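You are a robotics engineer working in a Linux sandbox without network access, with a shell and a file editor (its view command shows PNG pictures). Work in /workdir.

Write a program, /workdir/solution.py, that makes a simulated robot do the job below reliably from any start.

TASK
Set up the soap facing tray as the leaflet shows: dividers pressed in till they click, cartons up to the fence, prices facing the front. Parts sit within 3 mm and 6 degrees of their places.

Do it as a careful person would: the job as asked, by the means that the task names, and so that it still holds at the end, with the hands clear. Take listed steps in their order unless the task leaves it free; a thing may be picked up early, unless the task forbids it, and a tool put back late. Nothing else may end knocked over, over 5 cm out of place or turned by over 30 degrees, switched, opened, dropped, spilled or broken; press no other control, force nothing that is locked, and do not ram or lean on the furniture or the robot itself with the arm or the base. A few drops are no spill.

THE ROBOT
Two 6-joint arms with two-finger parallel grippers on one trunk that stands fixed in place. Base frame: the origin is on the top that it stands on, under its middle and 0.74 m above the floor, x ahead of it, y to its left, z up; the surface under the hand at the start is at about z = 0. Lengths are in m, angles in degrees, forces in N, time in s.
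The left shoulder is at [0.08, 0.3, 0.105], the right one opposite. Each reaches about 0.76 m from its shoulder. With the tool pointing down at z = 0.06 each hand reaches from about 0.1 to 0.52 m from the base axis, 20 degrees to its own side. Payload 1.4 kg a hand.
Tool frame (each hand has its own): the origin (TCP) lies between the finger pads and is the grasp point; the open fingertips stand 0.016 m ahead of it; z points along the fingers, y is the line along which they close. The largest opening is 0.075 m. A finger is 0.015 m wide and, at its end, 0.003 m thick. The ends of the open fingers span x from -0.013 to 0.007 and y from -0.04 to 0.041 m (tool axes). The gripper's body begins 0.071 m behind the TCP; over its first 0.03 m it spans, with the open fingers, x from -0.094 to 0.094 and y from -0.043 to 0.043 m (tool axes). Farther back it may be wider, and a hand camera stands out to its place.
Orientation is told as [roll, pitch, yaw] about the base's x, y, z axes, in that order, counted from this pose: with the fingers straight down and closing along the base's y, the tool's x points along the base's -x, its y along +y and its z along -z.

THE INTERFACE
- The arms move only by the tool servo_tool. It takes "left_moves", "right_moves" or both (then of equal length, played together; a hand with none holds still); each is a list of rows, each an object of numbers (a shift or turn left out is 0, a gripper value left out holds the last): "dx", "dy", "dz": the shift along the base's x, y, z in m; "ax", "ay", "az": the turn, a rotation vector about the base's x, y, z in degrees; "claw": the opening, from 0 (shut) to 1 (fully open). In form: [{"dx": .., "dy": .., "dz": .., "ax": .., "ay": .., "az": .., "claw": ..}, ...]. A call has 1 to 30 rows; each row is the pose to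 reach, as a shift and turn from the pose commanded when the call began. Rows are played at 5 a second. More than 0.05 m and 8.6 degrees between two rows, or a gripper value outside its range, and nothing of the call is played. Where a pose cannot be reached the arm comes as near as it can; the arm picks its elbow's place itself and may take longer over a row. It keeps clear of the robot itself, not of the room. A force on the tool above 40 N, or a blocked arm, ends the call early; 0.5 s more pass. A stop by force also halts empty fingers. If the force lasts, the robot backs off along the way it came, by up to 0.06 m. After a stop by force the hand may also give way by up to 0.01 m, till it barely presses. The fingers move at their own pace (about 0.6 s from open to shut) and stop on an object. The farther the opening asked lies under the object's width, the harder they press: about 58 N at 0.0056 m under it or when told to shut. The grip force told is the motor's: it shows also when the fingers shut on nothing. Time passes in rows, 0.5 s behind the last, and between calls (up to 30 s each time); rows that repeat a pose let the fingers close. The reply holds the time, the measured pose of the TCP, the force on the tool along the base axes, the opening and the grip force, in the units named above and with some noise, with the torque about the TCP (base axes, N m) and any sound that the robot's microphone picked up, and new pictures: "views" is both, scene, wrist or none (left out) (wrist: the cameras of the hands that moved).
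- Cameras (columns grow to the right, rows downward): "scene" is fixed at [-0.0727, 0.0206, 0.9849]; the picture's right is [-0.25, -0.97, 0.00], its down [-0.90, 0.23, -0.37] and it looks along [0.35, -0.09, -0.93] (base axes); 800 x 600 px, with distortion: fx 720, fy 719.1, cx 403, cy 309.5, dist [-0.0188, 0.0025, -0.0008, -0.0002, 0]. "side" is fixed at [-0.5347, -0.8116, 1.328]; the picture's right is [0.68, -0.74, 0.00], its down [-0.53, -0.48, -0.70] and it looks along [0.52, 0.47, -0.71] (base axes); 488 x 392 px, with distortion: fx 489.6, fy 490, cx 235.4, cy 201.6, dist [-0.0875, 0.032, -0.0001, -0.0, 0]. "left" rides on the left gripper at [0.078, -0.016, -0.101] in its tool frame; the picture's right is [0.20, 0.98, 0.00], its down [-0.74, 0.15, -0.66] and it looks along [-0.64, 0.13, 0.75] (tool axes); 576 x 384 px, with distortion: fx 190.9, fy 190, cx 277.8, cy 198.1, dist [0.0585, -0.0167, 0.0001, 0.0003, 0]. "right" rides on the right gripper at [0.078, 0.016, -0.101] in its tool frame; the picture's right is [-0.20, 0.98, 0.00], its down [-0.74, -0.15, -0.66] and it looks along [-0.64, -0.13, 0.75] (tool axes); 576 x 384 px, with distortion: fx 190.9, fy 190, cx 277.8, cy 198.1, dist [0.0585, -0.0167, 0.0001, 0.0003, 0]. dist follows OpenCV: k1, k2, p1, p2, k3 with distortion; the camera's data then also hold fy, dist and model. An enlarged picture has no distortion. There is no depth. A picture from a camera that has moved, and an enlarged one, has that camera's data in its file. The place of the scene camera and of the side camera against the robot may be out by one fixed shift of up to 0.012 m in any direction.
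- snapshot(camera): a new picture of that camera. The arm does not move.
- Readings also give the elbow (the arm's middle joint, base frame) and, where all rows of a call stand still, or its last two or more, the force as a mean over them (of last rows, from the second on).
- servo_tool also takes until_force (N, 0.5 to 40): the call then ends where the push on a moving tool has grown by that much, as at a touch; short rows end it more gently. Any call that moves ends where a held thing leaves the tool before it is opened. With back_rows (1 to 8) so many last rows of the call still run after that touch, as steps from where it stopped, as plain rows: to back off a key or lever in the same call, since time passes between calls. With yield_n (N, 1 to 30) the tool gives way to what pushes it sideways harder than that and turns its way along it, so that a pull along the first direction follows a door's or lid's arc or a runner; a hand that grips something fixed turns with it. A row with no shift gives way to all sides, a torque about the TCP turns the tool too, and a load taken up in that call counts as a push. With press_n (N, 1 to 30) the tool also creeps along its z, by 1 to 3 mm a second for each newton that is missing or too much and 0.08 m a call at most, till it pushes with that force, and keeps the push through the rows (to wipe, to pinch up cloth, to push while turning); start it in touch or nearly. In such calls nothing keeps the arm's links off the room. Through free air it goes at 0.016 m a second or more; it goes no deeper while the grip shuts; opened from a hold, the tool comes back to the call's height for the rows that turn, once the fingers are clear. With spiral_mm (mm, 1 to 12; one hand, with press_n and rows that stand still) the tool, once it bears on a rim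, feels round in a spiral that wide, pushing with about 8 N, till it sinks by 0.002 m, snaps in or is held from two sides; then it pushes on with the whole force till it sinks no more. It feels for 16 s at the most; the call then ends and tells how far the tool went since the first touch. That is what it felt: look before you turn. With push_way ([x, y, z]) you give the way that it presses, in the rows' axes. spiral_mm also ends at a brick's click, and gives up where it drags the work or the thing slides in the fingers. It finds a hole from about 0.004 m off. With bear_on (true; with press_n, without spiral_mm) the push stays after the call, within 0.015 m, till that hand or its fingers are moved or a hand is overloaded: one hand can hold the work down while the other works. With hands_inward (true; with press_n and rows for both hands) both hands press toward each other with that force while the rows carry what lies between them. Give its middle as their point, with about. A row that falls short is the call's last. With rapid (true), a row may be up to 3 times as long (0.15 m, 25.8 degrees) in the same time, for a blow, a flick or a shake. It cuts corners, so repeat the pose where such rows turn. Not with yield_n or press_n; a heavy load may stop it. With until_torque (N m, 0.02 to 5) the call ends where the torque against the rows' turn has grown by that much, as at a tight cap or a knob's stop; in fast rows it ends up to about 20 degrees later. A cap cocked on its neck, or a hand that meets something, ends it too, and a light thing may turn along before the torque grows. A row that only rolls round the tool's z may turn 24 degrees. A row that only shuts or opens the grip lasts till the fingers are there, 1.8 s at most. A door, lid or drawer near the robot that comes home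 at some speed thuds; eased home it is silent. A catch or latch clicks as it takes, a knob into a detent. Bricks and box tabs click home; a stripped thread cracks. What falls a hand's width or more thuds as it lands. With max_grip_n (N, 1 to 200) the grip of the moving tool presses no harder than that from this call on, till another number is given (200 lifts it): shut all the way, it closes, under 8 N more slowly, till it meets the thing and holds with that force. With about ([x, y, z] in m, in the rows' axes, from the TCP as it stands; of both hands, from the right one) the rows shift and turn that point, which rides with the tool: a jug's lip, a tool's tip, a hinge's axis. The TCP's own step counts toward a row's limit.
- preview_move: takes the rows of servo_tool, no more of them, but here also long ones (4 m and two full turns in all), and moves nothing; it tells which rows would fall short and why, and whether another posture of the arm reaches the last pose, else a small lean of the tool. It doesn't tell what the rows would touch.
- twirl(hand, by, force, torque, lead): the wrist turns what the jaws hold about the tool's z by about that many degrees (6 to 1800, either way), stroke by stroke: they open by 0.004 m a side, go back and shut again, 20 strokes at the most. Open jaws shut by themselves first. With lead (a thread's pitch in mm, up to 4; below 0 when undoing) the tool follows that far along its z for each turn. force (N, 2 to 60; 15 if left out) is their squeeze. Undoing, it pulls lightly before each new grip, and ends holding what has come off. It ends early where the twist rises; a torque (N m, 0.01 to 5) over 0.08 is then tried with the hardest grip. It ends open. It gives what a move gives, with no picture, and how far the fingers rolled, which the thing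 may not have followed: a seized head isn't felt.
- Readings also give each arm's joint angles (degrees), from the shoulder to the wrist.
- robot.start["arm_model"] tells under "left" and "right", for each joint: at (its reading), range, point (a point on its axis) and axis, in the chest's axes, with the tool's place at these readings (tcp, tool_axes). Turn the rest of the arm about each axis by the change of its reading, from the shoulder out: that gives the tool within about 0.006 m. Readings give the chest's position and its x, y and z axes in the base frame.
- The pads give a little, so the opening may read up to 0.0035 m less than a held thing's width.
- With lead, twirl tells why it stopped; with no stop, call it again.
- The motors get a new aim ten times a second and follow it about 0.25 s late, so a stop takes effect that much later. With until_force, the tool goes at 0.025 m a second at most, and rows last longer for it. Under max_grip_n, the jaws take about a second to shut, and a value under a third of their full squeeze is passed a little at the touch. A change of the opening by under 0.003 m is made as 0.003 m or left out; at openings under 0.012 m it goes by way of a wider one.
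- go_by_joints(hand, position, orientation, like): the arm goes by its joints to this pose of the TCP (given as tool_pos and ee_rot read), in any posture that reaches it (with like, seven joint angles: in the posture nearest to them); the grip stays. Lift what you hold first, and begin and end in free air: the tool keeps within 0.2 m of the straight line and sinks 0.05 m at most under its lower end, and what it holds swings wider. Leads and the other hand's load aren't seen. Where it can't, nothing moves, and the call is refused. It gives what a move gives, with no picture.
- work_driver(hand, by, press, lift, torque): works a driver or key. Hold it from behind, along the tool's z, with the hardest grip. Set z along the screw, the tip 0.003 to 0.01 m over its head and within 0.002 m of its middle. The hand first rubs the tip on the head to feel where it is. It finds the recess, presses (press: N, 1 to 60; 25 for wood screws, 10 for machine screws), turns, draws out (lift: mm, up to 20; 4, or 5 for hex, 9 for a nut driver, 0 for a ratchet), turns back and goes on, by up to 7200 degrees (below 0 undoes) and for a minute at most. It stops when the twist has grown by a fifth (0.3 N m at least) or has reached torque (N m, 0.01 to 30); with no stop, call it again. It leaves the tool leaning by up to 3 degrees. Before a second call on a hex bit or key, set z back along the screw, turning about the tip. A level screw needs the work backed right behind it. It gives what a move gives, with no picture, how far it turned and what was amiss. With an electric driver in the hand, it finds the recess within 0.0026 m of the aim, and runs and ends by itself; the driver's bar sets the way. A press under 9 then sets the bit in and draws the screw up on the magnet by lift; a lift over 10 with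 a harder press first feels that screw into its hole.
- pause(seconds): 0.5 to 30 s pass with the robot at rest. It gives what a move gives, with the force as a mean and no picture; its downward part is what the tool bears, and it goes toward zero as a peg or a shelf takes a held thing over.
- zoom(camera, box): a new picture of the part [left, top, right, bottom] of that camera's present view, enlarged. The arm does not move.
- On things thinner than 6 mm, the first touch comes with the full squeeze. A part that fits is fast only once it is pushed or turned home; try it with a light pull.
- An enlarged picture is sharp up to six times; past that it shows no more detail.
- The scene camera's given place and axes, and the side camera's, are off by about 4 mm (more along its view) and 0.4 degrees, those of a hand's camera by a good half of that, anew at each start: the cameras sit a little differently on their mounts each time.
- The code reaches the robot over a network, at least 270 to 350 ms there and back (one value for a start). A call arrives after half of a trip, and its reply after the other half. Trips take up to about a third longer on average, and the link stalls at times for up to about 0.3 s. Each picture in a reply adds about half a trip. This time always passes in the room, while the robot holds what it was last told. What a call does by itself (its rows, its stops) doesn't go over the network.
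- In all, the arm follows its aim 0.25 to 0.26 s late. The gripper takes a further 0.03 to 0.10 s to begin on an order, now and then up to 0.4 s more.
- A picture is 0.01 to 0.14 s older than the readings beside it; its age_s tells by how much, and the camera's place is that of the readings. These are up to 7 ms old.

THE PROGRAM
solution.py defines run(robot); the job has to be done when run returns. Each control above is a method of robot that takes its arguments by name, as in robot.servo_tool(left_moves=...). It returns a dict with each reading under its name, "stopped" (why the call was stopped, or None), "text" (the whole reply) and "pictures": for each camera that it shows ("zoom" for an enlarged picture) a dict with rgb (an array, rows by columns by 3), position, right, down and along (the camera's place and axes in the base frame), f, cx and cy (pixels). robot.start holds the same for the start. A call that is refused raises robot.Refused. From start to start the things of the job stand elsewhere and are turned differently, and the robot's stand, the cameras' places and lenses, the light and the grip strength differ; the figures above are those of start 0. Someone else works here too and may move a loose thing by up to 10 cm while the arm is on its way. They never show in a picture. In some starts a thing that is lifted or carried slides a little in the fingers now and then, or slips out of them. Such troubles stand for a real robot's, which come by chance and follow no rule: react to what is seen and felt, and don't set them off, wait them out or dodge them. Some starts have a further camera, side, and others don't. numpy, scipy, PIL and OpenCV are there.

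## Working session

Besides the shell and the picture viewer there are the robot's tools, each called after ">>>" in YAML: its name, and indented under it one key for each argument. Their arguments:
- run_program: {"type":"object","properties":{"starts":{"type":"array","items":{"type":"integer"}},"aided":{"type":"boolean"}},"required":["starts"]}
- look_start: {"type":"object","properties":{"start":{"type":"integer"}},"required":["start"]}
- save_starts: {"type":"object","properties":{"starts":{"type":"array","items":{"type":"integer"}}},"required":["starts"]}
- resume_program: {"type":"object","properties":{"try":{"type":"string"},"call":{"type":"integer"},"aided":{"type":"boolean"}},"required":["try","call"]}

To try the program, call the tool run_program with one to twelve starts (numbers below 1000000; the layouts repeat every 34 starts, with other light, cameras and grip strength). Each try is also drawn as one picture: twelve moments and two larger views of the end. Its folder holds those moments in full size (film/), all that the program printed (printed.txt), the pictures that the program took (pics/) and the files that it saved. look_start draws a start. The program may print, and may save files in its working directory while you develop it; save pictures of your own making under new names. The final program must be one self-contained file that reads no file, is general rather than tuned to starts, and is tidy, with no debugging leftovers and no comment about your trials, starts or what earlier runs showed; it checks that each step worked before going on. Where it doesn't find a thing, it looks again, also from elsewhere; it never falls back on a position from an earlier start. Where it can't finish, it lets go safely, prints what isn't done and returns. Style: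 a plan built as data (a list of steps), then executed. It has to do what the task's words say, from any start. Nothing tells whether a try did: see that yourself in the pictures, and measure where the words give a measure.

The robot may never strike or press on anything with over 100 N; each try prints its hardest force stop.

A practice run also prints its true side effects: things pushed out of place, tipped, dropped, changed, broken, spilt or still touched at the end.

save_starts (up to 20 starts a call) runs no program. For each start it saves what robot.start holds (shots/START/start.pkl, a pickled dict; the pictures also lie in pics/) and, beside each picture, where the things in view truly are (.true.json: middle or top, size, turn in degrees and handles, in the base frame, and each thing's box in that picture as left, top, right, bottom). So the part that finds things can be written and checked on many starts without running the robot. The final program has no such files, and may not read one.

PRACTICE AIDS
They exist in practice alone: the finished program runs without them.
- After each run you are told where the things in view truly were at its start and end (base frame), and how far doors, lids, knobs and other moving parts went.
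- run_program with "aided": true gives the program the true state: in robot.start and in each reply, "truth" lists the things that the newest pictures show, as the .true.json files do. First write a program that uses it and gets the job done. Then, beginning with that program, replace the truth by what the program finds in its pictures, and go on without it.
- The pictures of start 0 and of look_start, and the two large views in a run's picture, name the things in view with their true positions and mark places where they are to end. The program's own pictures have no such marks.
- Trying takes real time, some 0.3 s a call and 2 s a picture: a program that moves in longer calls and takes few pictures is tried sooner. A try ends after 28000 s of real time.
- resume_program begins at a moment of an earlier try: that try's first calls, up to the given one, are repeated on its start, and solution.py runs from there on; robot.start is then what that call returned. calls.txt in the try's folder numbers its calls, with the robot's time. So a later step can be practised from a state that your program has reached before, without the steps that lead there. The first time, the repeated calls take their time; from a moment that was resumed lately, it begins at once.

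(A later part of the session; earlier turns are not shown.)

```bash
cd /workdir && cat src/l_skill.py
```

```text
# ---------------------------------------------------------------- handling parts

# For each kind: the grip (N); the heights over its seat (m) at which it meets its guides and at which it is surely
# between them; how closely it is aimed (m); and along which of its own axes its seat does not hold it.
Handling = namedtuple("Handling", "grip entry inside aim loose")
HANDLING = {"divider": Handling(200, 0.0141, 0.0092, 0.0005, (0, 0, 0)), "fence": Handling(200, 0.017, 0.0125, 0.0006, (0, 0, 0)),
            "ticket": Handling(40, 0.0153, 0.0108, 0.0005, (1, 0, 0)), "sled": Handling(200, 0.004, 0.0025, 0.0003, (0, 1, 0)),
            "carton": Handling(22, 0.0, 0.003, 0.0007, (1, 1, 0))}
# Where to aim on one try after another, in steps of twice the aim's tolerance.
SEARCH = [(0, 0), (0, 0), (1, 1), (-1, -1), (1, -1), (-1, 1), (2, 0), (-2, 0), (0, 2), (0, -2)]
# A carton comes down in the middle of the room that its lane has: how far behind its place, and how high over it (m).
LANE_DESCENT = [(0.01, 0.062), (0.007, 0.034), (0.006, 0.008)]
PINCH = np.array([[x, y, z] for x, z in ((0, 14), (-12, -10), (12, -10)) for y in (-15, 15)]) * MM


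def box_corners(shape):
    return np.array([[x, y, z] for x in (shape.lo[0], shape.hi[0]) for y in (shape.lo[1], shape.hi[1]) for z in (shape.lo[2], shape.hi[2])])


def resting_doubt(part, by):
    """The covariance of a part's shifts and turns where it rests. A plate in a slot can also lean."""
    if part.astray:
        return np.diag(np.square(ASTRAY_DOUBT * by / (4 * MM)))
    cover = np.diag(np.square([by, by, 0.3 * MM, 0.2 * DEG, 0.2 * DEG, by / 0.045]))
    if part.kind in ("divider", "fence"):
        length = part.pose[:3, np.argmax(part.shape.hi)]
        cover[3:, 3:] += np.outer(length, length) * (1.5 * DEG) ** 2
    return cover


def levelled(pose, seat, loose=(1, 1, 0)):
    """The pose as level as a seat, and off it only along the seat's loose axes."""
    d = gap(UPRIGHT, inv(seat) @ pose)
    return seat @ moved(UPRIGHT, np.r_[d[:3] * loose, 0, 0, d[5] * loose[0] * loose[1]])


def strays(part, seat):
    """How far a part is off its seat in the ways that the seat leaves to it. A degree counts as half a millimetre."""
    d = gap(UPRIGHT, inv(seat) @ levelled(part.pose, seat, HANDLING[part.kind].loose))
    return max(norm(d[:3]), abs(d[5]) / DEG * 0.5 * MM)


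def off_guides(kind, pose, seat):
    """How far a part seems to be off its seat, on the level, in the ways that the seat holds it."""
    return norm((inv(seat) @ pose)[:2, 3] * np.subtract(1, HANDLING[kind].loose[:2]))


class Hands(Rig):
    """Takes parts, hands them over and puts them in. Grasps stay in `tried` unless they have worked."""

    def __init__(self, robot):
        super().__init__(robot)
        self.tried = []

    def close_on(self, leg):
        arm, part = leg.arm, leg.part
        arm.leg, arm.failures = leg, 0
        arm.set_fingers(0.0, max_grip_n=HANDLING[part.kind].grip)
        trace('closed', arm.opening, leg.width)  #DBG
        if not leg.width - 0.0035 < arm.opening < leg.width + 0.003:
            self.world.suspects.add(part)
            raise Trouble(f"the {arm.side} fingers did not close on the {part.name}")
        off = gap(np.eye(4), inv(part.pose @ leg.tool) @ arm.pose)
        arm.load, arm.unsure, part.astray = part, part.astray or self.other(arm).unsure and self.other(arm).load is part, False
        arm.grip = arm.first_grip = inv(leg.tool @ moved(np.eye(4), off * (1, 0, 1, 0, 1, 0)))

    def let_go(self, arm, pose):
        """Opens the fingers and draws them off the part, which comes to rest at this pose."""
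        arm.load.pose, arm.load = pose, None
        arm.set_fingers(opened(arm.leg.width, Planner.RELEASE), max_grip_n=200)
        arm.line(moved(arm.pose, Z * (arm.leg.depth + 0.014)), free=False)

    def leave(self, arm, pose):
        """Lets go of a part that is to be taken again, and looks where it has come to rest."""
        part = arm.load
        arm.relax()
        self.let_go(arm, moved(pose, gap(pose, arm.pose @ arm.grip) * (1, 1, 0, 0, 0, 1)))
        self.must_see(arm, part, resting_doubt(part, 1.2 * MM))

    def make_out(self, arm, part):
        """Looks at a part from high above. One that has gone astray is first made out anew."""
        thought = part.pose
        if part.astray and not self.look(arm, part, resting_doubt(part, 1.3 * part.doubt), zoom=3):
            self.world.forget(part)
            self.search_below(arm)
            raise Trouble(f"the {part.name} does not lie as it seemed to")
        if part.astray:
            lies_flat = Relief([t for t in self.world.things if t is not part]).settle(part, arm.pose[:3, 3])
            part.astray, part.doubt = not lies_flat or part.lead < 0.15, 2 * MM
        self.confirm(arm, part, thought)

    def confirm(self, arm, part, thought):
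        """Looks at a part that is to be taken. One that lies otherwise than was thought needs a new plan."""
        self.must_see(arm, part, resting_doubt(part, 1.25 * part.doubt))
        trace('made out', part.astray, round(part.lead, 2), np.round(gap(thought, part.pose) * 1000, 1)) if part.lead > 0.02 else 0  #DBG
        if norm(gap(thought, part.pose)[3:]) > 12 * DEG:
            raise Trouble(f"the {part.name} lies another way than it seemed to")

    def take(self, leg):
        """Grasps a part where it rests, and lifts it unless it is only to be shifted."""
        arm, part = leg.arm, leg.part
        hover = max(leg.rise_in, leg.depth + 0.01)
        self.tried.append((arm, part.kind, part.pose @ leg.tool))
        self.park(self.other(arm))
        self.come_over(arm, moved(part.pose @ leg.tool, Z * hover), opened(leg.width, leg.gap))
        self.make_out(arm, part)
        self.come_down(arm, moved(part.pose @ leg.tool, Z * hover))
        self.confirm(arm, part, part.pose)
        tool = part.pose @ leg.tool
        arm.line(moved(tool, Z * (leg.depth + 0.004)))
        arm.trim(moved(tool, Z * (leg.depth + 0.004)), PINCH, np.tile((1, 1, 0.3), (len(PINCH), 1)), 0.0012)
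        arm.line(tool, free=False)
        arm.trim(tool, PINCH, np.ones_like(PINCH), 0.0015, most=3, free=False)
        trace('at grasp', np.round(gap(arm.pose, tool) * 1000, 1))  #DBG
        if norm(gap(arm.pose, tool)[:3]) > 0.0045:
            raise Trouble(f"something keeps the {arm.side} fingers from the {part.name}")
        if leg.depth < 0.005:
            arm.drop(0.003)
        self.close_on(leg)
        if not leg.in_place:
            arm.line(moved(arm.pose, Z * leg.rise_in), free=False)
        self.tried.pop()

    def hand_over(self, giving, taking):
        """Passes the part from one hand to the other in the air."""
        giver, taker, part = giving.arm, taking.arm, giving.part
        self.travel(giver, giver.joints(giving.to @ inv(giver.grip))[0])
        self.must_see(giver)
        self.tried.append((taker, part.kind, taking.to @ taking.tool))
        self.travel(taker, taker.joints(part.pose @ taking.tool @ shift(0, 0, -0.05))[0], opened(taking.width, 0.007))
        for back in (taking.depth + 0.008, 0):
            self.look_across(taker, giver)
            taker.line(part.pose @ taking.tool @ shift(0, 0, -back))
            taker.trim(part.pose @ taking.tool @ shift(0, 0, -back), PINCH, np.ones_like(PINCH), 0.001)
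        self.close_on(taking)
        giver.load = None
        giver.set_fingers(opened(giving.width, 0.006), max_grip_n=200)
        giver.line(giver.pose @ shift(0, 0, -0.05))
        self.must_see(taker)
        self.tried.pop()

    def look_across(self, taker, giver):
        """Lets one hand's camera find the part that the other holds."""
        self.bodies()
        part, cover = giver.load, giver.offset.expect(giver.q)
        giver.load = None
        try:
            self.must_see(taker, part, cover + np.diag(self.GRIP_DOUBT ** 2))
            giver.offset.learn(part.pose @ inv(giver.grip), cover / 2)
            giver.grip = inv(giver.pose) @ part.pose
        finally:
            giver.load = part

    def square(self, arm, tool, enough):
        """Trims the hand towards a pose, with most care for the tilt of its load. Tells whether that took much of a move."""
        middle, began = apply(tool, arm.grip[:3, 3]), arm.q
        keys = apply(inv(tool), middle + 0.06 * np.array([X, -X, Y, -Y]))
        arm.trim(tool, keys, np.tile((0.6, 0.6, 1), (4, 1)), enough, 4)
        return norm(arm.q - began) > 0.6 * DEG

    def aim(self, arm, pose, enough):
        """Trims the hand until a drop will bring the lower corners of its load to their places at this pose."""
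        corners = box_corners(arm.load.shape)
        corners = corners[corners @ pose[2, :3] < 0]
        keys = np.vstack([corners, corners.mean(0), corners.mean(0) + 0.04 * pose[2, :3]])
        weights = np.array([(1, 1, 0)] * 4 + [(0, 0, 3), (0.25, 0.25, 0)])
        return arm.trim(pose @ inv(arm.grip), apply(arm.grip, keys), weights, enough, 8, drop=True)

    def height(self, arm, seat):
        """How high the load is over a seat."""
        return (arm.pose @ arm.grip)[2, 3] - seat[2, 3]

    def enter(self, arm, seat, holder):
        """Gets the load between its guides. Where it lands on their rim, it is lifted and aimed anew."""
        rule = HANDLING[arm.load.kind]
        for _ in SEARCH:
            aside = np.multiply(SEARCH[arm.failures % len(SEARCH)], 2 * rule.aim)
            mark = moved(seat @ shift(*aside, 0), Z * max(rule.entry - 0.001, 0))
            for enough in (0.0012, 0.002):
                self.must_see(arm, holder)
                if arm.load.kind == "fence":
                    self.sight_along(arm, holder)
                if not self.square(arm, arm.over(mark @ inv(arm.grip), 0.007), enough):
                    break
            left = self.aim(arm, mark, rule.aim)
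            arm.drop(self.height(arm, seat) - min(rule.inside, rule.entry) + 0.0035)
            trace('dropped', arm.failures, round(left * 1000, 2), np.round(gap(seat, arm.pose @ arm.grip) * 1000, 1), arm.force)  #DBG
            if self.height(arm, seat) > rule.entry + 0.007:
                break
            if self.height(arm, seat) > rule.inside:
                arm.push(7 if rule.entry > 0.01 else 3)
                if rule.entry > 0.01 and self.height(arm, seat) < rule.inside - 0.002:
                    return
                arm.relax()
                trace('pushed', np.round(gap(seat, arm.pose @ arm.grip) * 1000, 1), arm.force)  #DBG
            if self.height(arm, seat) < rule.inside:
                return
            arm.failures += 1
            arm.drop(self.height(arm, mark) - 0.007)
        raise Trouble(f"the {arm.load.name} does not go between its guides")

    def stand_in_lane(self, arm, seat):
        """Sets a carton on its place. It would tip rather than slide, so one that is off is lifted and set down anew."""
        for _ in range(2):
            if self.height(arm, seat) < 0.004:
                arm.drop(self.height(arm, seat) - 0.007)
            self.enter(arm, seat, self.tray)
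            if strays(Thing(arm.load.name, arm.pose @ arm.grip), seat) < 1.4 * MM:
                return

    def lower(self, arm, seat):
        """Takes the load down between deep guides until it rests."""
        if self.height(arm, seat) > 0.005:
            arm.line(arm.over(seat @ inv(arm.grip), 0.003), free=False)
        if any(HANDLING[arm.load.kind].loose):
            self.aim(arm, seat, 0.0008)
        arm.drop(self.height(arm, seat) + 0.0035)
        trace('down', np.round(gap(seat, arm.pose @ arm.grip) * 1000, 1), arm.force)  #DBG
        if self.height(arm, seat) > 0.006 or off_guides(arm.load.kind, arm.pose @ arm.grip, seat) > 0.004:
            arm.failures += 1
            raise Trouble(f"the {arm.load.name} sticks in its guides")

    def slide(self, arm, seat):
        """Shifts the load to its place, in the ways that its seat leaves to it."""
        part, pose = arm.load, arm.pose @ arm.grip
        goal = moved(pose, np.r_[gap(levelled(pose, seat, HANDLING[part.kind].loose), seat)[:3], gap(pose, seat)[3:] * (part.kind == "carton")])
        corners = box_corners(part.shape)
        corners = corners[corners @ seat[2, :3] < 0]
        if strays(Thing(part.name, pose), seat) > 0.9 * MM:
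            arm.trim(goal @ inv(arm.grip), apply(arm.grip, corners), np.tile((1, 1, 0.45), (4, 1)), 0.0008, 5, free=False)
        trace('slid', np.round(gap(UPRIGHT, inv(seat) @ pose) * 1000, 1), np.round(gap(UPRIGHT, inv(seat) @ arm.pose @ arm.grip) * 1000, 1))  #DBG

    def press(self, arm):
        """Pushes the load down harder and harder until it clicks, each time with less of the torque that was felt."""
        rest, lever, torque = arm.aim, arm.pose[:3, :3] @ arm.grip[:3, 3], np.zeros(3)
        for force in (16, 19, 21, 23, 25, 27):
            if not self.clicked:
                arm.push(force, torque - cross(lever, Z * force), rest)
                felt = (arm.torque - cross(lever, arm.force)) * (1, 1, 0)
                trace('press', force, np.round(torque, 2), arm.force, np.round(felt, 2), np.round(arm.pose[:3, 3] * 1000, 1))  #DBG
                torque = np.clip(torque + 0.7 * felt, -0.8, 0.8)

    def bring_over(self, leg):
        """Carries the load to just above its guides; gives its seat."""
        arm, holder, local = leg.arm, leg.holder, inv(leg.holder.pose) @ leg.to
        way = LANE_DESCENT if leg.part.kind == "carton" else [(0, HANDLING[leg.part.kind].entry + 0.007)]

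        def tool(behind, height):
            return holder.pose @ shift(0, behind, height) @ local @ inv(arm.grip)

        high = way[0][0], leg.rise_out + 0.004
        self.park(self.other(arm))
        self.come_over(arm, tool(*high))
        self.must_see(arm, holder, None if holder is self.tray else resting_doubt(holder, 1.5 * MM))
        self.come_down(arm, tool(*high))
        if len(way) > 1:
            self.square(arm, tool(*high), 0.0015)
        for spot in [spot for spot in way[:-1] if spot[1] < high[1]] + way[-1:]:
            arm.line(tool(*spot), 0.006)
            miss = gap(tool(*spot) @ arm.grip, arm.pose @ arm.grip)
            trace('descent', spot, np.round(miss * 1000, 1), arm.force)  #DBG
            if miss[2] > 0.006 or norm(miss[:2]) > 0.008:
                raise Trouble(f"something is in the way of the {leg.part.name}")
        return holder.pose @ local

    def put_in(self, leg):
        """Brings the load down into its seat and lets go. A divider is pressed in if that is its last place."""
        arm, part, rule = leg.arm, leg.part, HANDLING[leg.part.kind]
        self.tried.append((arm, part.kind, leg.to @ leg.tool))
        seat = leg.to if leg.in_place else self.bring_over(leg)
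        self.clicked = False
        if part.kind == "carton":
            self.stand_in_lane(arm, seat)
        elif not leg.in_place:
            self.enter(arm, seat, leg.holder)
            if rule.entry > 0.01:
                self.lower(arm, seat)
        if not leg.is_last:
            self.leave(arm, seat)
        else:
            if part.kind == "divider":
                self.press(arm)
                self.world.fast += [inv(self.tray.pose) @ seat] * self.clicked
            arm.relax()
            if any(rule.loose):
                self.slide(arm, seat)
            self.let_go(arm, levelled(arm.pose @ arm.grip, seat, rule.loose))
            trace('RESULT', part.name, self.clicked, np.round(gap(UPRIGHT, inv(seat) @ part.pose) * 1000, 1))  #DBG
            if part.kind == "divider" and not self.clicked:
                raise Trouble("the divider has not clicked")
        self.tried.pop()

    def put_down(self, leg):
        """Sets the load down on a free spot of the table."""
        arm, hover = leg.arm, moved(leg.to, Z * leg.rise_out)
        self.tried.append((arm, leg.part.kind, leg.to @ leg.tool))
        self.come_over(arm, hover @ inv(arm.grip))
        self.look(arm)
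        self.come_down(arm, hover @ inv(arm.grip))
        self.look(arm)
        arm.line(arm.over(leg.to @ inv(arm.grip), 0.005))
        arm.drop(self.height(arm, leg.to) + 0.004)
        self.leave(arm, leg.to)
        self.tried.pop()

    def go(self, legs):
        """Moves a part along a route."""
        if not legs[0].arm.load:
            self.take(legs[0])
        if len(legs) > 1:
            self.hand_over(*legs)
        (self.put_in if legs[-1].holder else self.put_down)(legs[-1])

    def withdraw(self):
        """From wherever they are, and with what they still hold, takes both hands out of the way."""
        for arm in sorted(self.arms, key=lambda arm: arm.load is not None):
            if not arm.in_step:
                arm.relax()
            if arm.has_lost:
                print(f"The {arm.load.name} has slipped out of the {arm.side} hand.")
                self.world.forget(arm.load)
                arm.load = None
            if arm.shut and not arm.load:
                arm.set_fingers(opened(max(arm.opening, arm.leg.width), 0.005), max_grip_n=200)
            if not arm.parked:
                self.back_off(arm)
                self.park(arm)
```

```bash
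cd /workdir && for r in 46 50; do echo == $r; grep -E "mount|look r|level" runs/028_start$r/trace.txt | head -14 | cut -c1-200; done; for d in runs/02[5-8]_*; do echo $d; grep -E "mount" $d/trace.txt | cut -c1-100| tr '\n' ' '; echo; grep -E "look [lr]" $d/trace.txt | head -6 | cut -c1-170 | sed 's/true.*//' ; done | head -120
```

```text
== 46
[2] mount left 0.62 [ 1.1  2.1 -0.9  1.9 -4.4 -2.2]
[5] mount right 0.55 [-0.2 -1.9 -0.6 -2.  -2.4  1.5]
[17] level [ 0.  -0.  -5.4 -7.9  1.8 -0. ]
[17] level [ 0.  -0.  -0.1 -0.2 -0.1 -0. ]
[28] look r OK rai:0.47/44 fen:0.73/113 div:0.31/36 sta:0.68/136 tra:0.56/1057 hand [ -1.1 -10.2   9.6   3.4  -3.6   3. ] part [-0.1 -0.3 -0.  -0.  -0.   0.2] 
[30] look r OK rai:0.63/224 fen:0.69/109 sta:0.71/132 div:0.66/23 tra:0.54/1189 hand [-3.4 -0.5 -1.1  0.1 -0.1 -0.1] part [-2.   2.6  0.2 -0.   0.  -1.8] 
[32] look r OK tic:0.02/202 fen:0.53/59 car:0.24/178 sta:0.70/121 tra:0.56/1333 hand [-1.7 -1.3 -0.9  0.1 -0.1  0.5] part [ 0.4 -0.5  0.  -0.  -0.   0.8] 
[351] look r FAILED car:0.14/153 tic:0.15/145 tic:0.09/136 car:0.14/43 tic:0.12/349 hand [-2.   4.4 -0.9  0.1 -0.8  0.2] part [ 0.5 -1.4 -0.   0.  -0.   0.5]  true [ 267.3 -163.8    5. ] tilt 90 est-t
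[352] look r FAILED tra:0.28/122 car:0.12/120 car:0.00/49 tic:0.23/98 tic:0.06/227 hand [ -6.4   8.  -10.    0.2   0.5   0.6] part [  2.  -10.1  -0.2   0.1  -0.1  -5.9]  true [ 267.3 -163.8    5. ] ti
[358] look r FAILED car:0.29/205 car:0.01/78 tic:0.18/215 hand [ 0.2  0.5 -1.2 -0.  -0.1 -0. ] part [ 0.3  1.8 -0.  -0.   0.   0.3]  true [ 267.3 -163.9    5. ] tilt 90 est-true [-2.6 -0.3  0.2]
[359] look r FAILED car:0.28/182 car:0.00/53 tic:0.50/102 car:0.06/93 tic:0.21/137 hand [-2.5 -0.5  8.8  0.4 -0.9  0.3] part [-5.9 -0.6  0.  -0.   0.   0.8]  true [ 267.3 -163.9    5. ] tilt 90 est-tr
[365] look r FAILED car:0.28/201 car:0.00/27 tic:0.45/76 tic:0.15/192 hand [-0.4 -1.6  7.  -0.  -1.7 -0.2] part [-3.8 -1.7 -0.   0.  -0.  -0.2]  true [ 267.3 -163.9    5. ] tilt 90 est-true [ 1.2 -4.1
[366] look r OK car:0.26/155 car:0.00/13 tic:0.32/173 tic:0.30/69 tic:0.34/129 hand [-1.5 -0.5  6.8 -0.3 -1.9 -0.1] part [ -6.8 -12.4  -0.5  -0.   -0.1  -0.7]  true [ 267.3 -163.9    5. ] tilt 90 est-
[368] look r OK car:0.12/48 tic:0.77/248 hand [-2.2  2.5  1.8  0.1  0.5 -0.1] part [ 0.2 -0.4 -0.6 -0.5 -3.5  0.6]  true [ 267.3 -163.9    5. ] tilt 90 est-true [22.9 -6.9 -1. ]
== 50
[2] mount left 0.66 [ 1.1  2.2  2.1  5.1 -2.8 -4.8]
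[5] mount right 0.53 [-1.8 -1.2  2.5 -0.7 -6.5  0.7]
[13] level [ 0.   0.  -9.  -5.3  0.6 -0. ]
[13] level [ 0.   0.  -0.1  0.2 -0.4  0. ]
[23] look r OK rai:0.52/192 tic:0.17/229 car:0.28/165 fen:0.44/133 tra:0.52/1207 hand [  5.9   7.2 -11.2  -5.4   4.3  -2.1] part [-4.4 -0.2 -0.2  0.  -0.  -1.3] 
[25] look r OK rai:0.33/236 car:0.52/36 tic:0.07/79 fen:0.49/158 tra:0.44/1201 hand [ 2.3  4.8 -2.7  0.1  0.4  0.2] part [-4.   1.4 -0.1  0.  -0.  -0.5] 
[27] look r OK rai:0.46/311 car:0.36/182 car:0.24/135 car:0.34/82 tra:0.51/1220 hand [ 0.2  4.1 -0.9 -0.2  1.1  0.4] part [-3.3  2.  -0.2 -0.  -0.   0.1] 
[288] look r OK tra:0.40/488 sta:0.56/169 div:0.01/93 div:0.73/97 fen:0.59/140 hand [ -2.1 -15.1  -3.9   0.3  -0.1  -0.3] part [-4.5  0.7 -0.  -0.  -0.5  0.1]  true [ 35.3 118.8  23. ] tilt 0 est-true
[290] look r FAILED tra:0.42/227 sta:0.58/177 car:0.44/39 div:0.96/28 fen:0.19/124 hand [ 3.  -3.2  4.8 -0.  -0.6 -0.2] part [ 0.3  0.2  0.   0.   0.2 -0.8]  true [ 35.3 118.8  23. ] tilt 0 est-true [
[291] look r OK tra:0.46/269 sta:0.27/167 car:0.61/62 div:0.67/96 fen:0.73/121 hand [ 2.3 -4.5  4.1  0.2 -0.4 -0.1] part [ 0.7  1.7 -0.5 -0.   2.7 -0.7]  true [ 35.3 118.8  23. ] tilt 0 est-true [-2.4
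[303] look r FAILED sle:0.06/238 div:0.10/92 sle:0.06/136 div:0.09/158 tra:0.21/699 fen:0.50/89 hand [ 2.   1.5  6.2  0.6 -0.9  0.2] grip [ 0.5  0.9  0.9 -0.2 -1.   0.4]  true [ 23.4 -45.9 110. ] tilt
[304] look r FAILED sle:0.04/184 div:0.13/68 sle:0.03/103 div:0.07/116 tra:0.19/571 fen:0.58/71 hand [ 1.9  1.2  4.6  0.7 -0.6  0. ] grip [ 0.2  0.9  0.9  0.2 -0.5  0.4]  true [ 24.4 -45.9 110. ] tilt
[309] look r FAILED sle:0.10/202 div:0.31/90 sle:0.07/132 div:0.14/155 tra:0.23/772 fen:0.51/88 hand [ 2.8 -3.2  0.9 -0.5 -0.5  0. ] grip [ 0.8  0.9  0.9  0.1 -0.8  0.5]  true [ 23.4 -45.9 109. ] tilt
[310] look r FAILED sle:0.06/175 div:0.21/70 sle:0.03/104 div:0.05/118 tra:0.21/560 fen:0.55/71 hand [ 1.8  3.2  3.6  0.9 -0.6 -0. ] grip [ 0.4  0.9  0.9  0.2 -0.4  0.4]  true [ 23.4 -45.9 109. ] tilt
runs/025_start13
[2] mount left 0.61 [ 1.  -0.4  1.6  4.8 -2.7 -0.1] [5] mount right 0.55 [ 2.  -0.5 -2.4 -2.3 -5.5  1.6] 
[22] look l OK rai:0.45/24 sle:0.89/146 tic:0.48/168 fen:0.90/122 tra:0.91/1260 hand [ 1.5 -5.5 -5.4  2.   2.1  2.9] part [ 1.   0.7  0.1 -0.  -0.   0. ] 
[24] look l OK sle:0.87/147 fen:0.98/68 sta:0.98/126 sle:0.81/110 tra:0.88/1350 hand [-0.4 -3.2  0.2 -0.2  0.2 -0.4] part [ 1.1  0.8 -0.1  0.   0.  -0.2] 
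[26] look l OK rai:0.54/176 tic:0.50/120 fen:1.00/145 sta:0.89/197 tra:0.92/1160 hand [ 1.9  0.8 -1.5 -0.   0.   0.3] part [ 0.4  0.1  0.1 -0.  -0.  -0.1] 
[30] look r OK rai:0.38/39 fen:0.95/107 sle:0.81/96 sta:0.96/115 tra:0.91/1136 hand [-2.9 -9.8  2.2  1.3 -1.3  2.2] part [ 0.2  0.2  0.  -0.  -0.   0.1] 
[32] look r OK tic:0.64/154 rai:0.59/247 car:0.99/98 fen:0.87/103 tra:0.93/1134 hand [-0.9 -0.5 -0.8 -0.1  0.  -0.2] part [ 0.6  0.1  0.   0.  -0.  -0.4] 
[34] look r OK fen:0.98/70 sle:0.95/151 sta:0.97/135 car:0.93/188 tra:0.92/1653 hand [-0.4  0.1 -0.8 -0.2  0.1  0.4] part [ 0.2 -0.2 -0.2  0.   0.   0.2] 
runs/025_start24
[2] mount left 0.68 [-3.   0.5  5.6  3.9 -6.   1.1] [5] mount right 0.58 [ 0.2  0.4  4.3 -3.6 -3.1 -0.1] 
[22] look l OK fen:0.91/133 sta:1.00/133 sle:0.84/107 tic:0.89/89 tra:0.89/1298 hand [ 1.1  7.  -7.3  2.2  3.2  2.6] part [-0.  -0.3 -0.  -0.   0.  -0.5] 
[24] look l OK tic:1.00/73 sle:0.83/66 fen:0.94/113 sta:0.99/125 tra:0.89/1432 hand [ 0.3 -2.8  0.4 -0.1  0.1 -0.4] part [ 0.4  0.3  0.  -0.  -0.  -0. ] 
[26] look l OK tic:1.00/96 fen:0.92/191 sta:0.99/209 tic:0.80/79 tra:0.91/1100 hand [ 0.5  1.7 -0.8 -0.2  0.2  0.2] part [-0.  -0.1  0.  -0.  -0.  -0.4] 
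[31] look r OK tic:0.93/168 rai:0.79/102 tic:0.99/92 fen:1.00/119 tra:0.89/1207 hand [  2.9 -15.6  -5.9  -2.4   2.5   0.3] part [ 0.4  0.1 -0.   0.  -0.  -0. ] 
[33] look r OK tic:0.84/134 rai:0.67/290 fen:0.98/129 sta:0.96/133 tra:0.91/1186 hand [ 2.4  1.5 -0.2 -0.  -0.  -0.1] part [ 0.3  0.5  0.   0.  -0.   0.1] 
[35] look r OK fen:0.82/102 tic:0.94/207 sta:0.99/129 car:0.95/135 tra:0.90/1508 hand [-0.3  1.9  1.1 -0.1  0.2  0.5] part [-0.  -0.4 -0.2 -0.  -0.  -0.8] 
runs/026_start30
[2] mount left 0.68 [ 3.   0.8  0.6  2.3 -0.4 -2.6] [5] mount right 0.6 [ 4.1  1.3  0.7 -6.6  0.3  0.4] 
[21] look l OK div:0.00/0 fen:0.86/125 sle:0.89/138 sta:0.99/128 tra:0.92/1137 hand [-3.9 -5.4  9.4 -0.6 -5.1 -3.3] part [-0.1 -0.4 -0.  -0.  -0.  -0.1] 
[23] look l OK div:0.98/62 rai:0.85/61 div:1.00/27 sle:0.89/78 tra:0.93/1345 hand [-2.4  3.3  0.3 -0.4 -0.1 -0.4] part [ 1.6  0.4  0.   0.  -0.   0.1] 
[25] look l OK rai:0.69/132 fen:0.91/178 sta:1.00/174 car:0.95/141 tra:0.92/1108 hand [-0.3  1.4 -2.  -0.1  0.2  0.1] part [ 0.  -0.7 -0.1  0.  -0.   0.1] 
[29] look r OK rai:0.76/192 car:0.99/171 fen:0.76/110 car:0.00/11 tra:0.93/980 hand [ 3.9 -5.1 -3.6 -2.7  0.8  4. ] part [ 0.2 -0.8  0.   0.   0.  -0.4] 
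[31] look r OK rai:0.73/222 fen:0.95/118 sta:0.97/132 div:0.90/26 tra:0.92/1058 hand [0.5 2.1 0.1 0.1 0.2 0. ] part [ 0.4 -0.2 -0.   0.  -0.   0. ] 
[33] look r OK car:0.99/152 rai:0.70/328 car:0.97/142 fen:1.00/46 tra:0.92/1019 hand [-0.7  2.3 -0.5  0.   0.1  0.4] part [ 0.7 -0.4  0.  -0.  -0.   0.2] 
runs/026_start6
[2] mount left 0.56 [-0.7 -0.9 -0.8  2.8 -6.6 -2.5] [5] mount right 0.58 [-1.8  1.6  4.9 -2.4 -5.6 -2. ] 
[17] look l OK rai:0.84/64 fen:0.93/118 sle:0.92/156 sta:0.93/123 tra:0.90/1316 hand [ 2.1  9.  -2.5  0.9  1.2  0.6] part [ 0.6 -0.5  0.   0.  -0.  -0.4] 
[19] look l OK sle:0.92/109 rai:0.81/51 fen:0.88/138 sta:0.93/148 tra:0.89/1289 hand [ 0.6 -1.8 -0.1 -0.1 -0.  -0.3] part [ 0.6  0.3  0.1 -0.  -0.   0.2] 
[21] look l OK rai:0.51/132 fen:0.95/179 sta:0.97/178 car:0.95/57 tra:0.92/1154 hand [ 0.6  1.7 -0.8  0.1 -0.1  0.2] part [ 0.6 -0.2  0.   0.  -0.   0.6] 
[25] look r OK rai:0.73/188 tic:0.62/182 car:1.00/77 tic:0.79/171 tra:0.85/998 hand [10.3 -9.1 -7.2 -4.1  1.4  0.9] part [-0.4  0.9 -0.   0.  -0.   0.3] 
[27] look r OK car:0.99/107 rai:0.70/215 tic:0.56/141 fen:0.96/118 tra:0.87/1055 hand [ 1.8 -0.6 -1.6 -0.  -0.2 -0. ] part [ 1.2  0.4  0.   0.  -0.   0. ] 
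[29] look r OK rai:0.64/330 car:0.99/161 tic:0.66/87 car:0.92/124 tra:0.87/1000 hand [-1.1  2.5 -1.  -0.2  0.1  0.4] part [ 0.3 -0.1 -0.1  0.  -0.   0.6] 
runs/027_start41
[2] mount left 0.61 [ 1.8  0.1 -0.9  5.3 -5.2 -0.6] [5] mount right 0.62 [-0.7 -0.8  1.1 -2.4 -5.3  3.5] 
[19] look l OK div:0.56/44 tic:0.04/152 tic:0.48/157 sle:0.90/110 tra:0.73/738 hand [10.1 16.6 -8.3  7.7  2.8 -1.2] part [ 0.1 -0.  -0.   0.  -0.   1.5] 
[21] look l OK div:1.00/50 div:0.68/48 tic:0.85/176 div:0.00/4 tra:0.86/800 hand [ 0.9  1.5 -2.4 -0.7 -0.5 -1.4] part [-1.4 -0.  -0.   0.   0.  -0.1] 
[23] look l OK div:0.69/102 tic:0.86/183 sle:0.92/168 tic:0.35/142 tra:0.87/783 hand [ 5.   4.4 -3.2 -0.2  0.3 -0.2] part [ 1.9  8.8 -0.1 -0.  -0.  -9.3] 
[27] look r OK tic:0.97/147 car:0.97/172 car:0.91/123 fen:0.58/112 tra:0.86/1337 hand [-2.1  0.5 -2.2  1.7  1.9 -2.4] part [ 0.3  0.6 -0.1 -0.  -0.   0.1] 
[29] look r OK rai:0.56/218 car:0.92/124 car:0.91/144 fen:0.64/112 tra:0.85/1149 hand [ 1.3  0.8  0.1  0.2 -0.2  0.3] part [-0.2 -0.4 -0.   0.  -0.  -0.1] 
[31] look r OK rai:0.75/144 fen:0.74/131 sta:0.99/143 tic:0.98/198 tra:0.86/1482 hand [ 0.2 -1.2  0.  -0.1  0.2 -0.1] part [ 0.2 -0.  -0.1 -0.   0.  -0.3] 
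runs/027_start45
[2] mount left 0.67 [-0.3  1.   3.7  5.4 -4.5 -1.6] [5] mount right 0.53 [ 2.8  1.8 -1.1 -6.2 -3.5  2.7] 
[18] look l OK fen:0.89/96 sle:0.86/108 sta:0.95/117 car:0.78/107 tra:0.88/1279 hand [-9.8 12.1 -4.9  1.3  2.7  3.2] part [ 0.   0.2 -0.1 -0.   0.  -0.3] 
[20] look l OK div:0.97/38 sle:0.85/89 div:0.85/18 fen:0.80/111 tra:0.88/1276 hand [ 0.8 -2.4  0.6 -0.2 -0.  -0.3] part [ 0.4 -0.1 -0.   0.  -0.   0.1] 
[22] look l OK rai:0.35/126 fen:0.90/178 sta:0.98/182 car:0.77/80 tra:0.91/1205 hand [-1.2  0.6 -0.2  0.   0.2  0.3] part [ 0.2 -0.4 -0.1 -0.  -0.   0.8] 
[26] look r OK rai:0.65/175 car:0.88/114 fen:0.93/75 car:0.93/69 tra:0.90/998 hand [-8.4  5.3 -2.6 -1.6 -1.   1.6] part [ 0.  -0.5 -0.   0.  -0.   0.1] 
[28] look r OK rai:0.44/226 tic:1.00/126 fen:0.93/105 sta:0.96/125 tra:0.88/1003 hand [-1.7  2.5 -0.   0.2  0.1  0.2] part [ 0.2  0.3  0.1  0.  -0.   0.2] 
[30] look r OK car:0.99/194 rai:0.74/300 car:0.76/133 car:0.68/109 tra:0.88/936 hand [-1.6  1.1  0.2 -0.2  0.1  0.2] part [ 1.   0.3 -0.   0.  -0.   1.5] 
runs/027_start53
[2] mount left 0.61 [ 2.8  1.3 -0.3  1.8 -7.7 -2. ] [5] mount right 0.65 [ 1.3 -2.3  1.2 -1.6 -3.8  0.2] 
[20] look l OK rai:0.49/121 fen:0.95/133 car:0.70/115 tic:0.91/118 tra:0.91/1262 hand [-3.8 12.7 -4.5  1.7  1.5 -0.1] part [ 0.2  1.2  0.  -0.   0.   0.2] 
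[22] look l OK tic:1.00/30 sle:0.90/85 fen:0.95/92 sta:0.99/122 tra:0.89/1365 hand [ 0.8 -2.1  0.4  0.   0.1 -0.4] part [ 0.2 -0.1  0.1 -0.  -0.   0.2] 
[24] look l OK rai:0.45/193 fen:0.99/185 sta:0.97/235 car:0.68/40 tra:0.92/1120 hand [ 0.9  0.1 -0.8 -0.   0.1  0.2] part [ 0.3 -0.1  0.   0.  -0.   0.3] 
[29] look r OK rai:0.66/87 car:0.96/67 fen:0.90/118 tic:0.98/138 tra:0.90/1075 hand [-4.8  2.  -0.9 -2.6 -1.9  1.8] part [ 0.1 -0.1 -0.   0.  -0.   0.1] 
[31] look r OK rai:0.54/230 fen:0.94/115 car:1.00/131 sta:0.98/117 tra:0.88/1189 hand [-2.3  2.3 -0.1  0.1  0.   0.2] part [ 0.1  0.5 -0.1 -0.  -0.  -0.1] 
[33] look r OK fen:0.90/109 sta:0.98/131 car:0.96/120 sle:0.89/104 tra:0.91/1712 hand [ 0.   0.1  0.8 -0.1  0.   0.4] part [ 0.9  0.3 -0.1 -0.  -0.  -0.9] 
runs/027_start61
[2] mount left 0.53 [ 2.   0.5 -0.4  2.3 -4.9 -0.3] [5] mount right 0.53 [-3.3  2.4  3.4 -7.4 -6.1  1.3] 
[20] look l OK rai:0.65/94 fen:0.94/110 car:0.81/62 sta:0.95/162 tra:0.89/1147 hand [-2.   1.9 -1.1  2.9 -3.2 -3.1] part [ 0.5 -0.5  0.1 -0.  -0.   0.2] 
[22] look l OK div:0.93/55 div:0.76/16 sle:0.82/104 fen:0.97/53 tra:0.88/1383 hand [-1.3 -0.9  0.9 -0.   0.2 -0.4] part [ 0.6  0.1  0.   0.  -0.  -0.5] 
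[24] look l OK rai:0.78/208 fen:0.97/112 sta:0.83/241 car:0.84/82 tra:0.91/1149 hand [ 0.9  0.9 -0.1 -0.1  0.1  0.1] part [-0.  -0.5 -0.1 -0.   0.   0.9] 
[28] look r OK rai:0.73/85 car:0.96/200 div:0.91/56 fen:1.00/79 tra:0.92/1254 hand [-6.2 -2.3 -3.4 -1.1  2.  -3.9] part [ 0.4 -0.5  0.   0.  -0.  -0. ] 
[30] look r OK rai:0.77/230 car:0.94/142 fen:1.00/82 sta:0.96/111 tra:0.91/1157 hand [ 0.4  2.1 -0.2  0.1  0.1  0.3] part [ 0.2  0.1 -0.  -0.  -0.   0. ] 
[32] look r OK fen:0.95/63 div:0.90/34 sta:0.96/131 car:0.97/172 tra:0.92/1676 hand [-0.3  0.   0.3 -0.1  0.2  0.3] part [ 0.5 -0.7 -0.2  0.  -0.   0.2] 
runs/028_start44
[2] mount left 0.61 [-0.6  0.3  4.2  4.8 -2.4 -1.5] [5] mount right 0.58 [ 2.  -0.9  0.9 -3.6 -6.1  3.6] 
[17] look l OK rai:0.68/100 fen:0.93/129 car:0.80/70 car:0.98/73 tra:0.92/1197 hand [ 6.7  8.1 -3.8  2.6  0.2  2.3] part [ 0.  -0.2 -0.1 -0.   0.   0. ] 
[19] look l OK rai:0.89/74 sle:0.84/79 fen:0.97/111 sta:0.99/120 tra:0.92/1380 hand [ 0.5 -2.5  0.2 -0.1  0.1 -0.4] part [ 0.6 -0.5  0.   0.  -0.  -0.2] 
[21] look l OK rai:0.72/210 fen:0.94/184 car:0.93/59 sta:1.00/180 tra:0.94/1143 hand [ 0.8  1.4  0.3 -0.1 -0.1  0.3] part [ 0.1 -0.3 -0.1  0.  -0.  -0.1] 
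[25] look r OK rai:0.60/100 fen:0.97/126 sta:0.96/131 car:0.93/167 tra:0.90/1187 hand [ 4.8 -0.8 -1.3 -1.1  0.2  1.6] part [-0.  -0.3 -0.   0.   0.   0.2] 
[27] look r OK rai:0.61/222 car:0.95/54 fen:0.95/132 sta:0.96/135 tra:0.88/1154 hand [-1.6  2.  -0.7  0.1  0.1  0.2] part [ 0.5  0.4  0.1  0.  -0.   0. ] 
[29] look r OK fen:0.96/114 car:1.00/77 sta:0.90/134 sle:0.83/94 tra:0.89/1687 hand [-0.6  0.7  0.9 -0.1 -0.   0.3] part [ 0.8  0.3 -0.  -0.  -0.   0.2] 
runs/028_start46
[2] mount left 0.62 [ 1.1  2.1 -0.9  1.9 -4.4 -2.2] [5] mount right 0.55 [-0.2 -1.9 -0.6 -2.  -2.4  1.5] 
[19] look l OK rai:0.66/84 sle:0.89/127 fen:0.88/100 sta:0.98/130 tra:0.91/1188 hand [ 8.5 10.4  1.1  2.1 -2.  -0.5] part [-0.2  0.8  0.  -0.  -0.   0.2] 
[21] look l OK div:1.00/19 sle:0.81/91 fen:0.88/87 sta:0.99/127 tra:0.89/1406 hand [-0.5 -0.8  0.3  0.   0.  -0.5] part [ 0.1  0.1  0.1 -0.  -0.  -0.2] 
[23] look l OK rai:0.77/186 fen:0.94/151 sta:0.97/194 tic:0.69/110 tra:0.91/1113 hand [-0.3  1.6 -0.1 -0.1  0.   0.2] part [-0.5 -0.8  0.1 -0.   0.   0.5] 
[28] look r OK rai:0.47/44 fen:0.73/113 div:0.31/36 sta:0.68/136 tra:0.56/1057 hand [ -1.1 -10.2   9.6   3.4  -3.6   3. ] part [-0.1 -0.3 -0.  -0.  -0.   0.2] 
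[30] look r OK rai:0.63/224 fen:0.69/109 sta:0.71/132 div:0.66/23 tra:0.54/1189 hand [-3.4 -0.5 -1.1  0.1 -0.1 -0.1] part [-2.   2.6  0.2 -0.   0.  -1.8] 
[32] look r OK tic:0.02/202 fen:0.53/59 car:0.24/178 sta:0.70/121 tra:0.56/1333 hand [-1.7 -1.3 -0.9  0.1 -0.1  0.5] part [ 0.4 -0.5  0.  -0.  -0.   0.8] 
runs/028_start48
[2] mount left 0.62 [ 1.4  0.3 -1.   4.7 -3.3 -4.5] [5] mount right 0.64 [ 1.6 -0.3  1.9 -0.7 -4.8  0.9] 
[20] look l OK rai:0.70/112 fen:0.92/114 tic:0.74/149 sle:0.86/165 tra:0.89/1271 hand [-0.5  6.9 -7.3  2.7  2.7  1.2] part [-0.1  0.2 -0.1  0.  -0.   0.1] 
[22] look l OK rai:0.88/59 sle:0.81/77 sle:0.79/129 fen:0.90/112 tra:0.90/1416 hand [ 0.4 -3.8  0.9 -0.2  0.1 -0.5] part [ 1.3 -0.8 -0.   0.  -0.   0.1] 
[24] look l OK rai:0.69/145 fen:0.93/165 tic:0.72/123 sta:0.95/165 tra:0.90/1114 hand [ 0.6  1.7 -0.6 -0.1 -0.   0.1] part [ 0.3  0.1 -0.   0.  -0.  -0. ] 
[29] look r OK rai:0.75/64 fen:0.94/133 car:0.98/186 sta:0.96/138 tra:0.91/1186 hand [ -3.1 -11.8  -3.8  -0.9   2.4   1. ] part [ 0.3  0.   0.   0.  -0.   0. ] 
[31] look r OK rai:0.82/286 car:0.97/71 fen:0.98/152 sta:0.97/154 tra:0.91/1168 hand [ 1.7  0.3 -0.   0.1  0.2 -0. ] part [ 0.2  0.2 -0.   0.  -0.   0. ] 
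[33] look r OK fen:0.98/74 sta:0.98/113 car:1.00/127 car:0.98/109 tra:0.94/1397 hand [-0.8  1.3  0.4  0.   0.1  0.4] part [ 0.2 -0.4 -0.1 -0.  -0.  -0.1] 
runs/028_start49
[2] mount left 0.61 [ 0.3  1.7  0.9  3.7 -7.6 -3. ] [5] mount right 0.56 [ 1.5 -0.9 -0.4 -4.  -4.6 -0.7] 
[22] look l OK rai:0.67/118 sle:0.84/134 fen:0.94/133 sta:0.86/134 tra:0.90/1213 hand [-1.3  4.1  0.6 -0.4 -0.7  1.8] part [ 0.5 -0.1  0.  -0.  -0.  -0. ] 
[24] look l OK sle:0.85/131 tic:0.89/218 rai:0.83/95 fen:0.93/115 tra:0.88/1420 hand [ 0.5  0.1  1.5 -0.2 -0.  -0.3] part [ 1.   0.1 -0.1  0.  -0.  -0.6] 
[26] look l OK rai:0.56/204 fen:0.98/194 sta:0.98/203 car:0.98/51 tra:0.91/1032 hand [ 0.7  1.1 -1.6  0.1 -0.   0.2] part [ 0.3 -0.2 -0.  -0.   0.   1. ] 
[31] look r OK rai:0.71/109 tic:0.95/127 fen:0.95/128 car:0.96/170 tra:0.91/1200 hand [ 4.   1.8 -5.1 -3.2  0.3 -1.6] part [ 0.4  0.  -0.2 -0.  -0.  -0.1] 
[33] look r OK rai:0.54/194 car:1.00/105 fen:0.97/129 tic:0.93/103 tra:0.88/1149 hand [ 0.1  1.1 -0.2 -0.1 -0.1  0.1] part [-0.3  0.5  0.1  0.  -0.  -0.1] 
[35] look r OK car:0.95/201 fen:0.91/110 sta:0.95/133 car:0.90/120 tra:0.90/1499 hand [-0.2  1.4  1.5  0.   0.1  0.2] part [ 1.  -0.1 -0.1 -0.  -0.   0.3] 
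runs/028_start50
[2] mount left 0.66 [ 1.1  2.2  2.1  5.1 -2.8 -4.8] [5] mount right 0.53 [-1.8 -1.2  2.5 -0.7 -6.5  0.7] 
[15] look l OK rai:0.44/94 fen:0.73/100 car:0.61/101 sta:0.94/119 tra:0.87/1282 hand [-2.4 -2.5  3.4 -2.  -0.6  1.1] part [ 0.3 -1.5  0.   0.  -0.   0. ] 
[17] look l OK rai:0.76/127 div:0.93/27 div:0.00/8 sle:0.83/64 tra:0.87/1383 hand [-0.2 -0.7  0.5 -0.1  0.2 -0.3] part [ 0.4 -0.5  0.  -0.  -0.  -0.9] 
[19] look l OK rai:0.46/176 fen:0.74/148 sta:0.92/174 car:0.28/46 tra:0.89/1078 hand [-0.6  0.3 -1.  -0.1 -0.1  0.3] part [-0.6 -0.7  0.   0.   0.   0.3] 
[23] look r OK rai:0.52/192 tic:0.17/229 car:0.28/165 fen:0.44/133 tra:0.52/1207 hand [  5.9   7.2 -11.2  -5.4   4.3  -2.1] part [-4.4 -0.2 -0.2  0.  -0.  -1.3] 
[25] look r OK rai:0.33/236 car:0.52/36 tic:0.07/79 fen:0.49/158 tra:0.44/1201 hand [ 2.3  4.8 -2.7  0.1  0.4  0.2] part [-4.   1.4 -0.1  0.  -0.  -0.5] 
[27] look r OK rai:0.46/311 car:0.36/182 car:0.24/135 car:0.34/82 tra:0.51/1220 hand [ 0.2  4.1 -0.9 -0.2  1.1  0.4] part [-3.3  2.  -0.2 -0.  -0.   0.1] 
runs/028_start51
[2] mount left 0.52 [-2.2 -0.6  2.2  5.5 -5.7 -2.2] [5] mount right 0.55 [ 1.7 -0.4  0.7 -3.8 -2.2 -2.5] 
[16] look l OK rai:0.56/172 tic:0.97/95 fen:0.90/115 sta:1.00/117 tra:0.92/1276 hand [-9.9  6.1 -4.5  0.9  2.1  3.3] part [ 0.4 -0.3  0.  -0.  -0.  -0. ] 
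[18] look l OK div:1.00/37 rai:0.61/96 div:0.00/4 sle:1.00/39 tra:0.92/1427 hand [ 0.4 -2.1  0.  -0.1  0.1 -0.3] part [1.7 0.2 0.  0.  0.  0.1] 
[20] look l OK rai:0.79/203 fen:0.98/182 tic:1.00/65 sta:0.98/184 tra:0.92/1038 hand [ 0.1  0.6 -0.5 -0.1 -0.1  0.3] part [ 0.5  0.  -0.  -0.  -0.   0.4] 
[25] look r OK rai:0.66/108 car:0.98/170 fen:0.98/150 sta:0.97/153 tra:0.90/1108 hand [-13.5  -0.    6.5   3.2   0.3  -2.3] part [ 0.1  0.1  0.   0.  -0.   0.1] 
[27] look r OK rai:0.83/191 tic:0.93/193 fen:0.99/161 sta:0.95/166 tra:0.87/1184 hand [-1.2  1.5 -0.1  0.1  0.1  0.3] part [ 0.4  0.3  0.   0.  -0.   0.5] 
[29] look r OK fen:0.89/131 sta:0.91/147 car:0.97/108 div:0.94/27 tra:0.91/1604 hand [-0.7 -0.7 -2.3 -0.2  0.1  0.2] part [ 0.3  0.1  0.   0.   0.  -0.3] 
runs/028_start52
[2] mount left 0.61 [ 3.1 -1.5 -3.1  6.6 -4.5 -2.9] [5] mount right 0.63 [-0.1  0.7  0.7 -5.2 -6.4  3.2] 
[21] look l OK rai:0.77/151 car:0.92/117 fen:0.98/128 sle:0.95/150 tra:0.92/1197 hand [-5.9  5.7 -2.7  1.5  0.2  0.2] part [ 0.6  0.  -0.1  0.  -0.   0.2] 
[23] look l OK rai:0.91/134 div:0.95/25 sle:0.88/57 fen:0.94/86 tra:0.92/1353 hand [-0.7 -1.1  1.  -0.2 -0.  -0.4] part [ 0.9 -0.3  0.   0.  -0.  -0.2] 
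[25] look l OK rai:0.78/204 fen:0.94/178 sta:1.00/224 car:0.96/55 tra:0.92/1018 hand [ 1.   0.8 -0.9  0.1  0.1  0.2] part [-0.2 -0.  -0.  -0.   0.   0.1] 
[30] look r OK rai:0.75/115 fen:0.94/123 car:0.93/110 sta:0.97/124 tra:0.92/1157 hand [-7.6  1.7 -1.5 -0.6  0.  -0.2] part [ 0.7 -0.5  0.   0.  -0.  -0. ] 
[32] look r OK rai:0.69/187 fen:0.98/119 sta:0.95/132 tic:0.60/118 tra:0.89/1182 hand [-1.3  1.6 -0.   0.2  0.1  0.3] part [-0.6  0.1  0.   0.   0.   0.3] 
[34] look r OK fen:0.93/90 sta:0.99/121 sle:0.77/80 div:0.00/11 tra:0.90/1697 hand [-0.2 -0.3  0.6 -0.  -0.1  0.3] part [ 0.3 -0.2 -0.   0.   0.  -0.3] 
```

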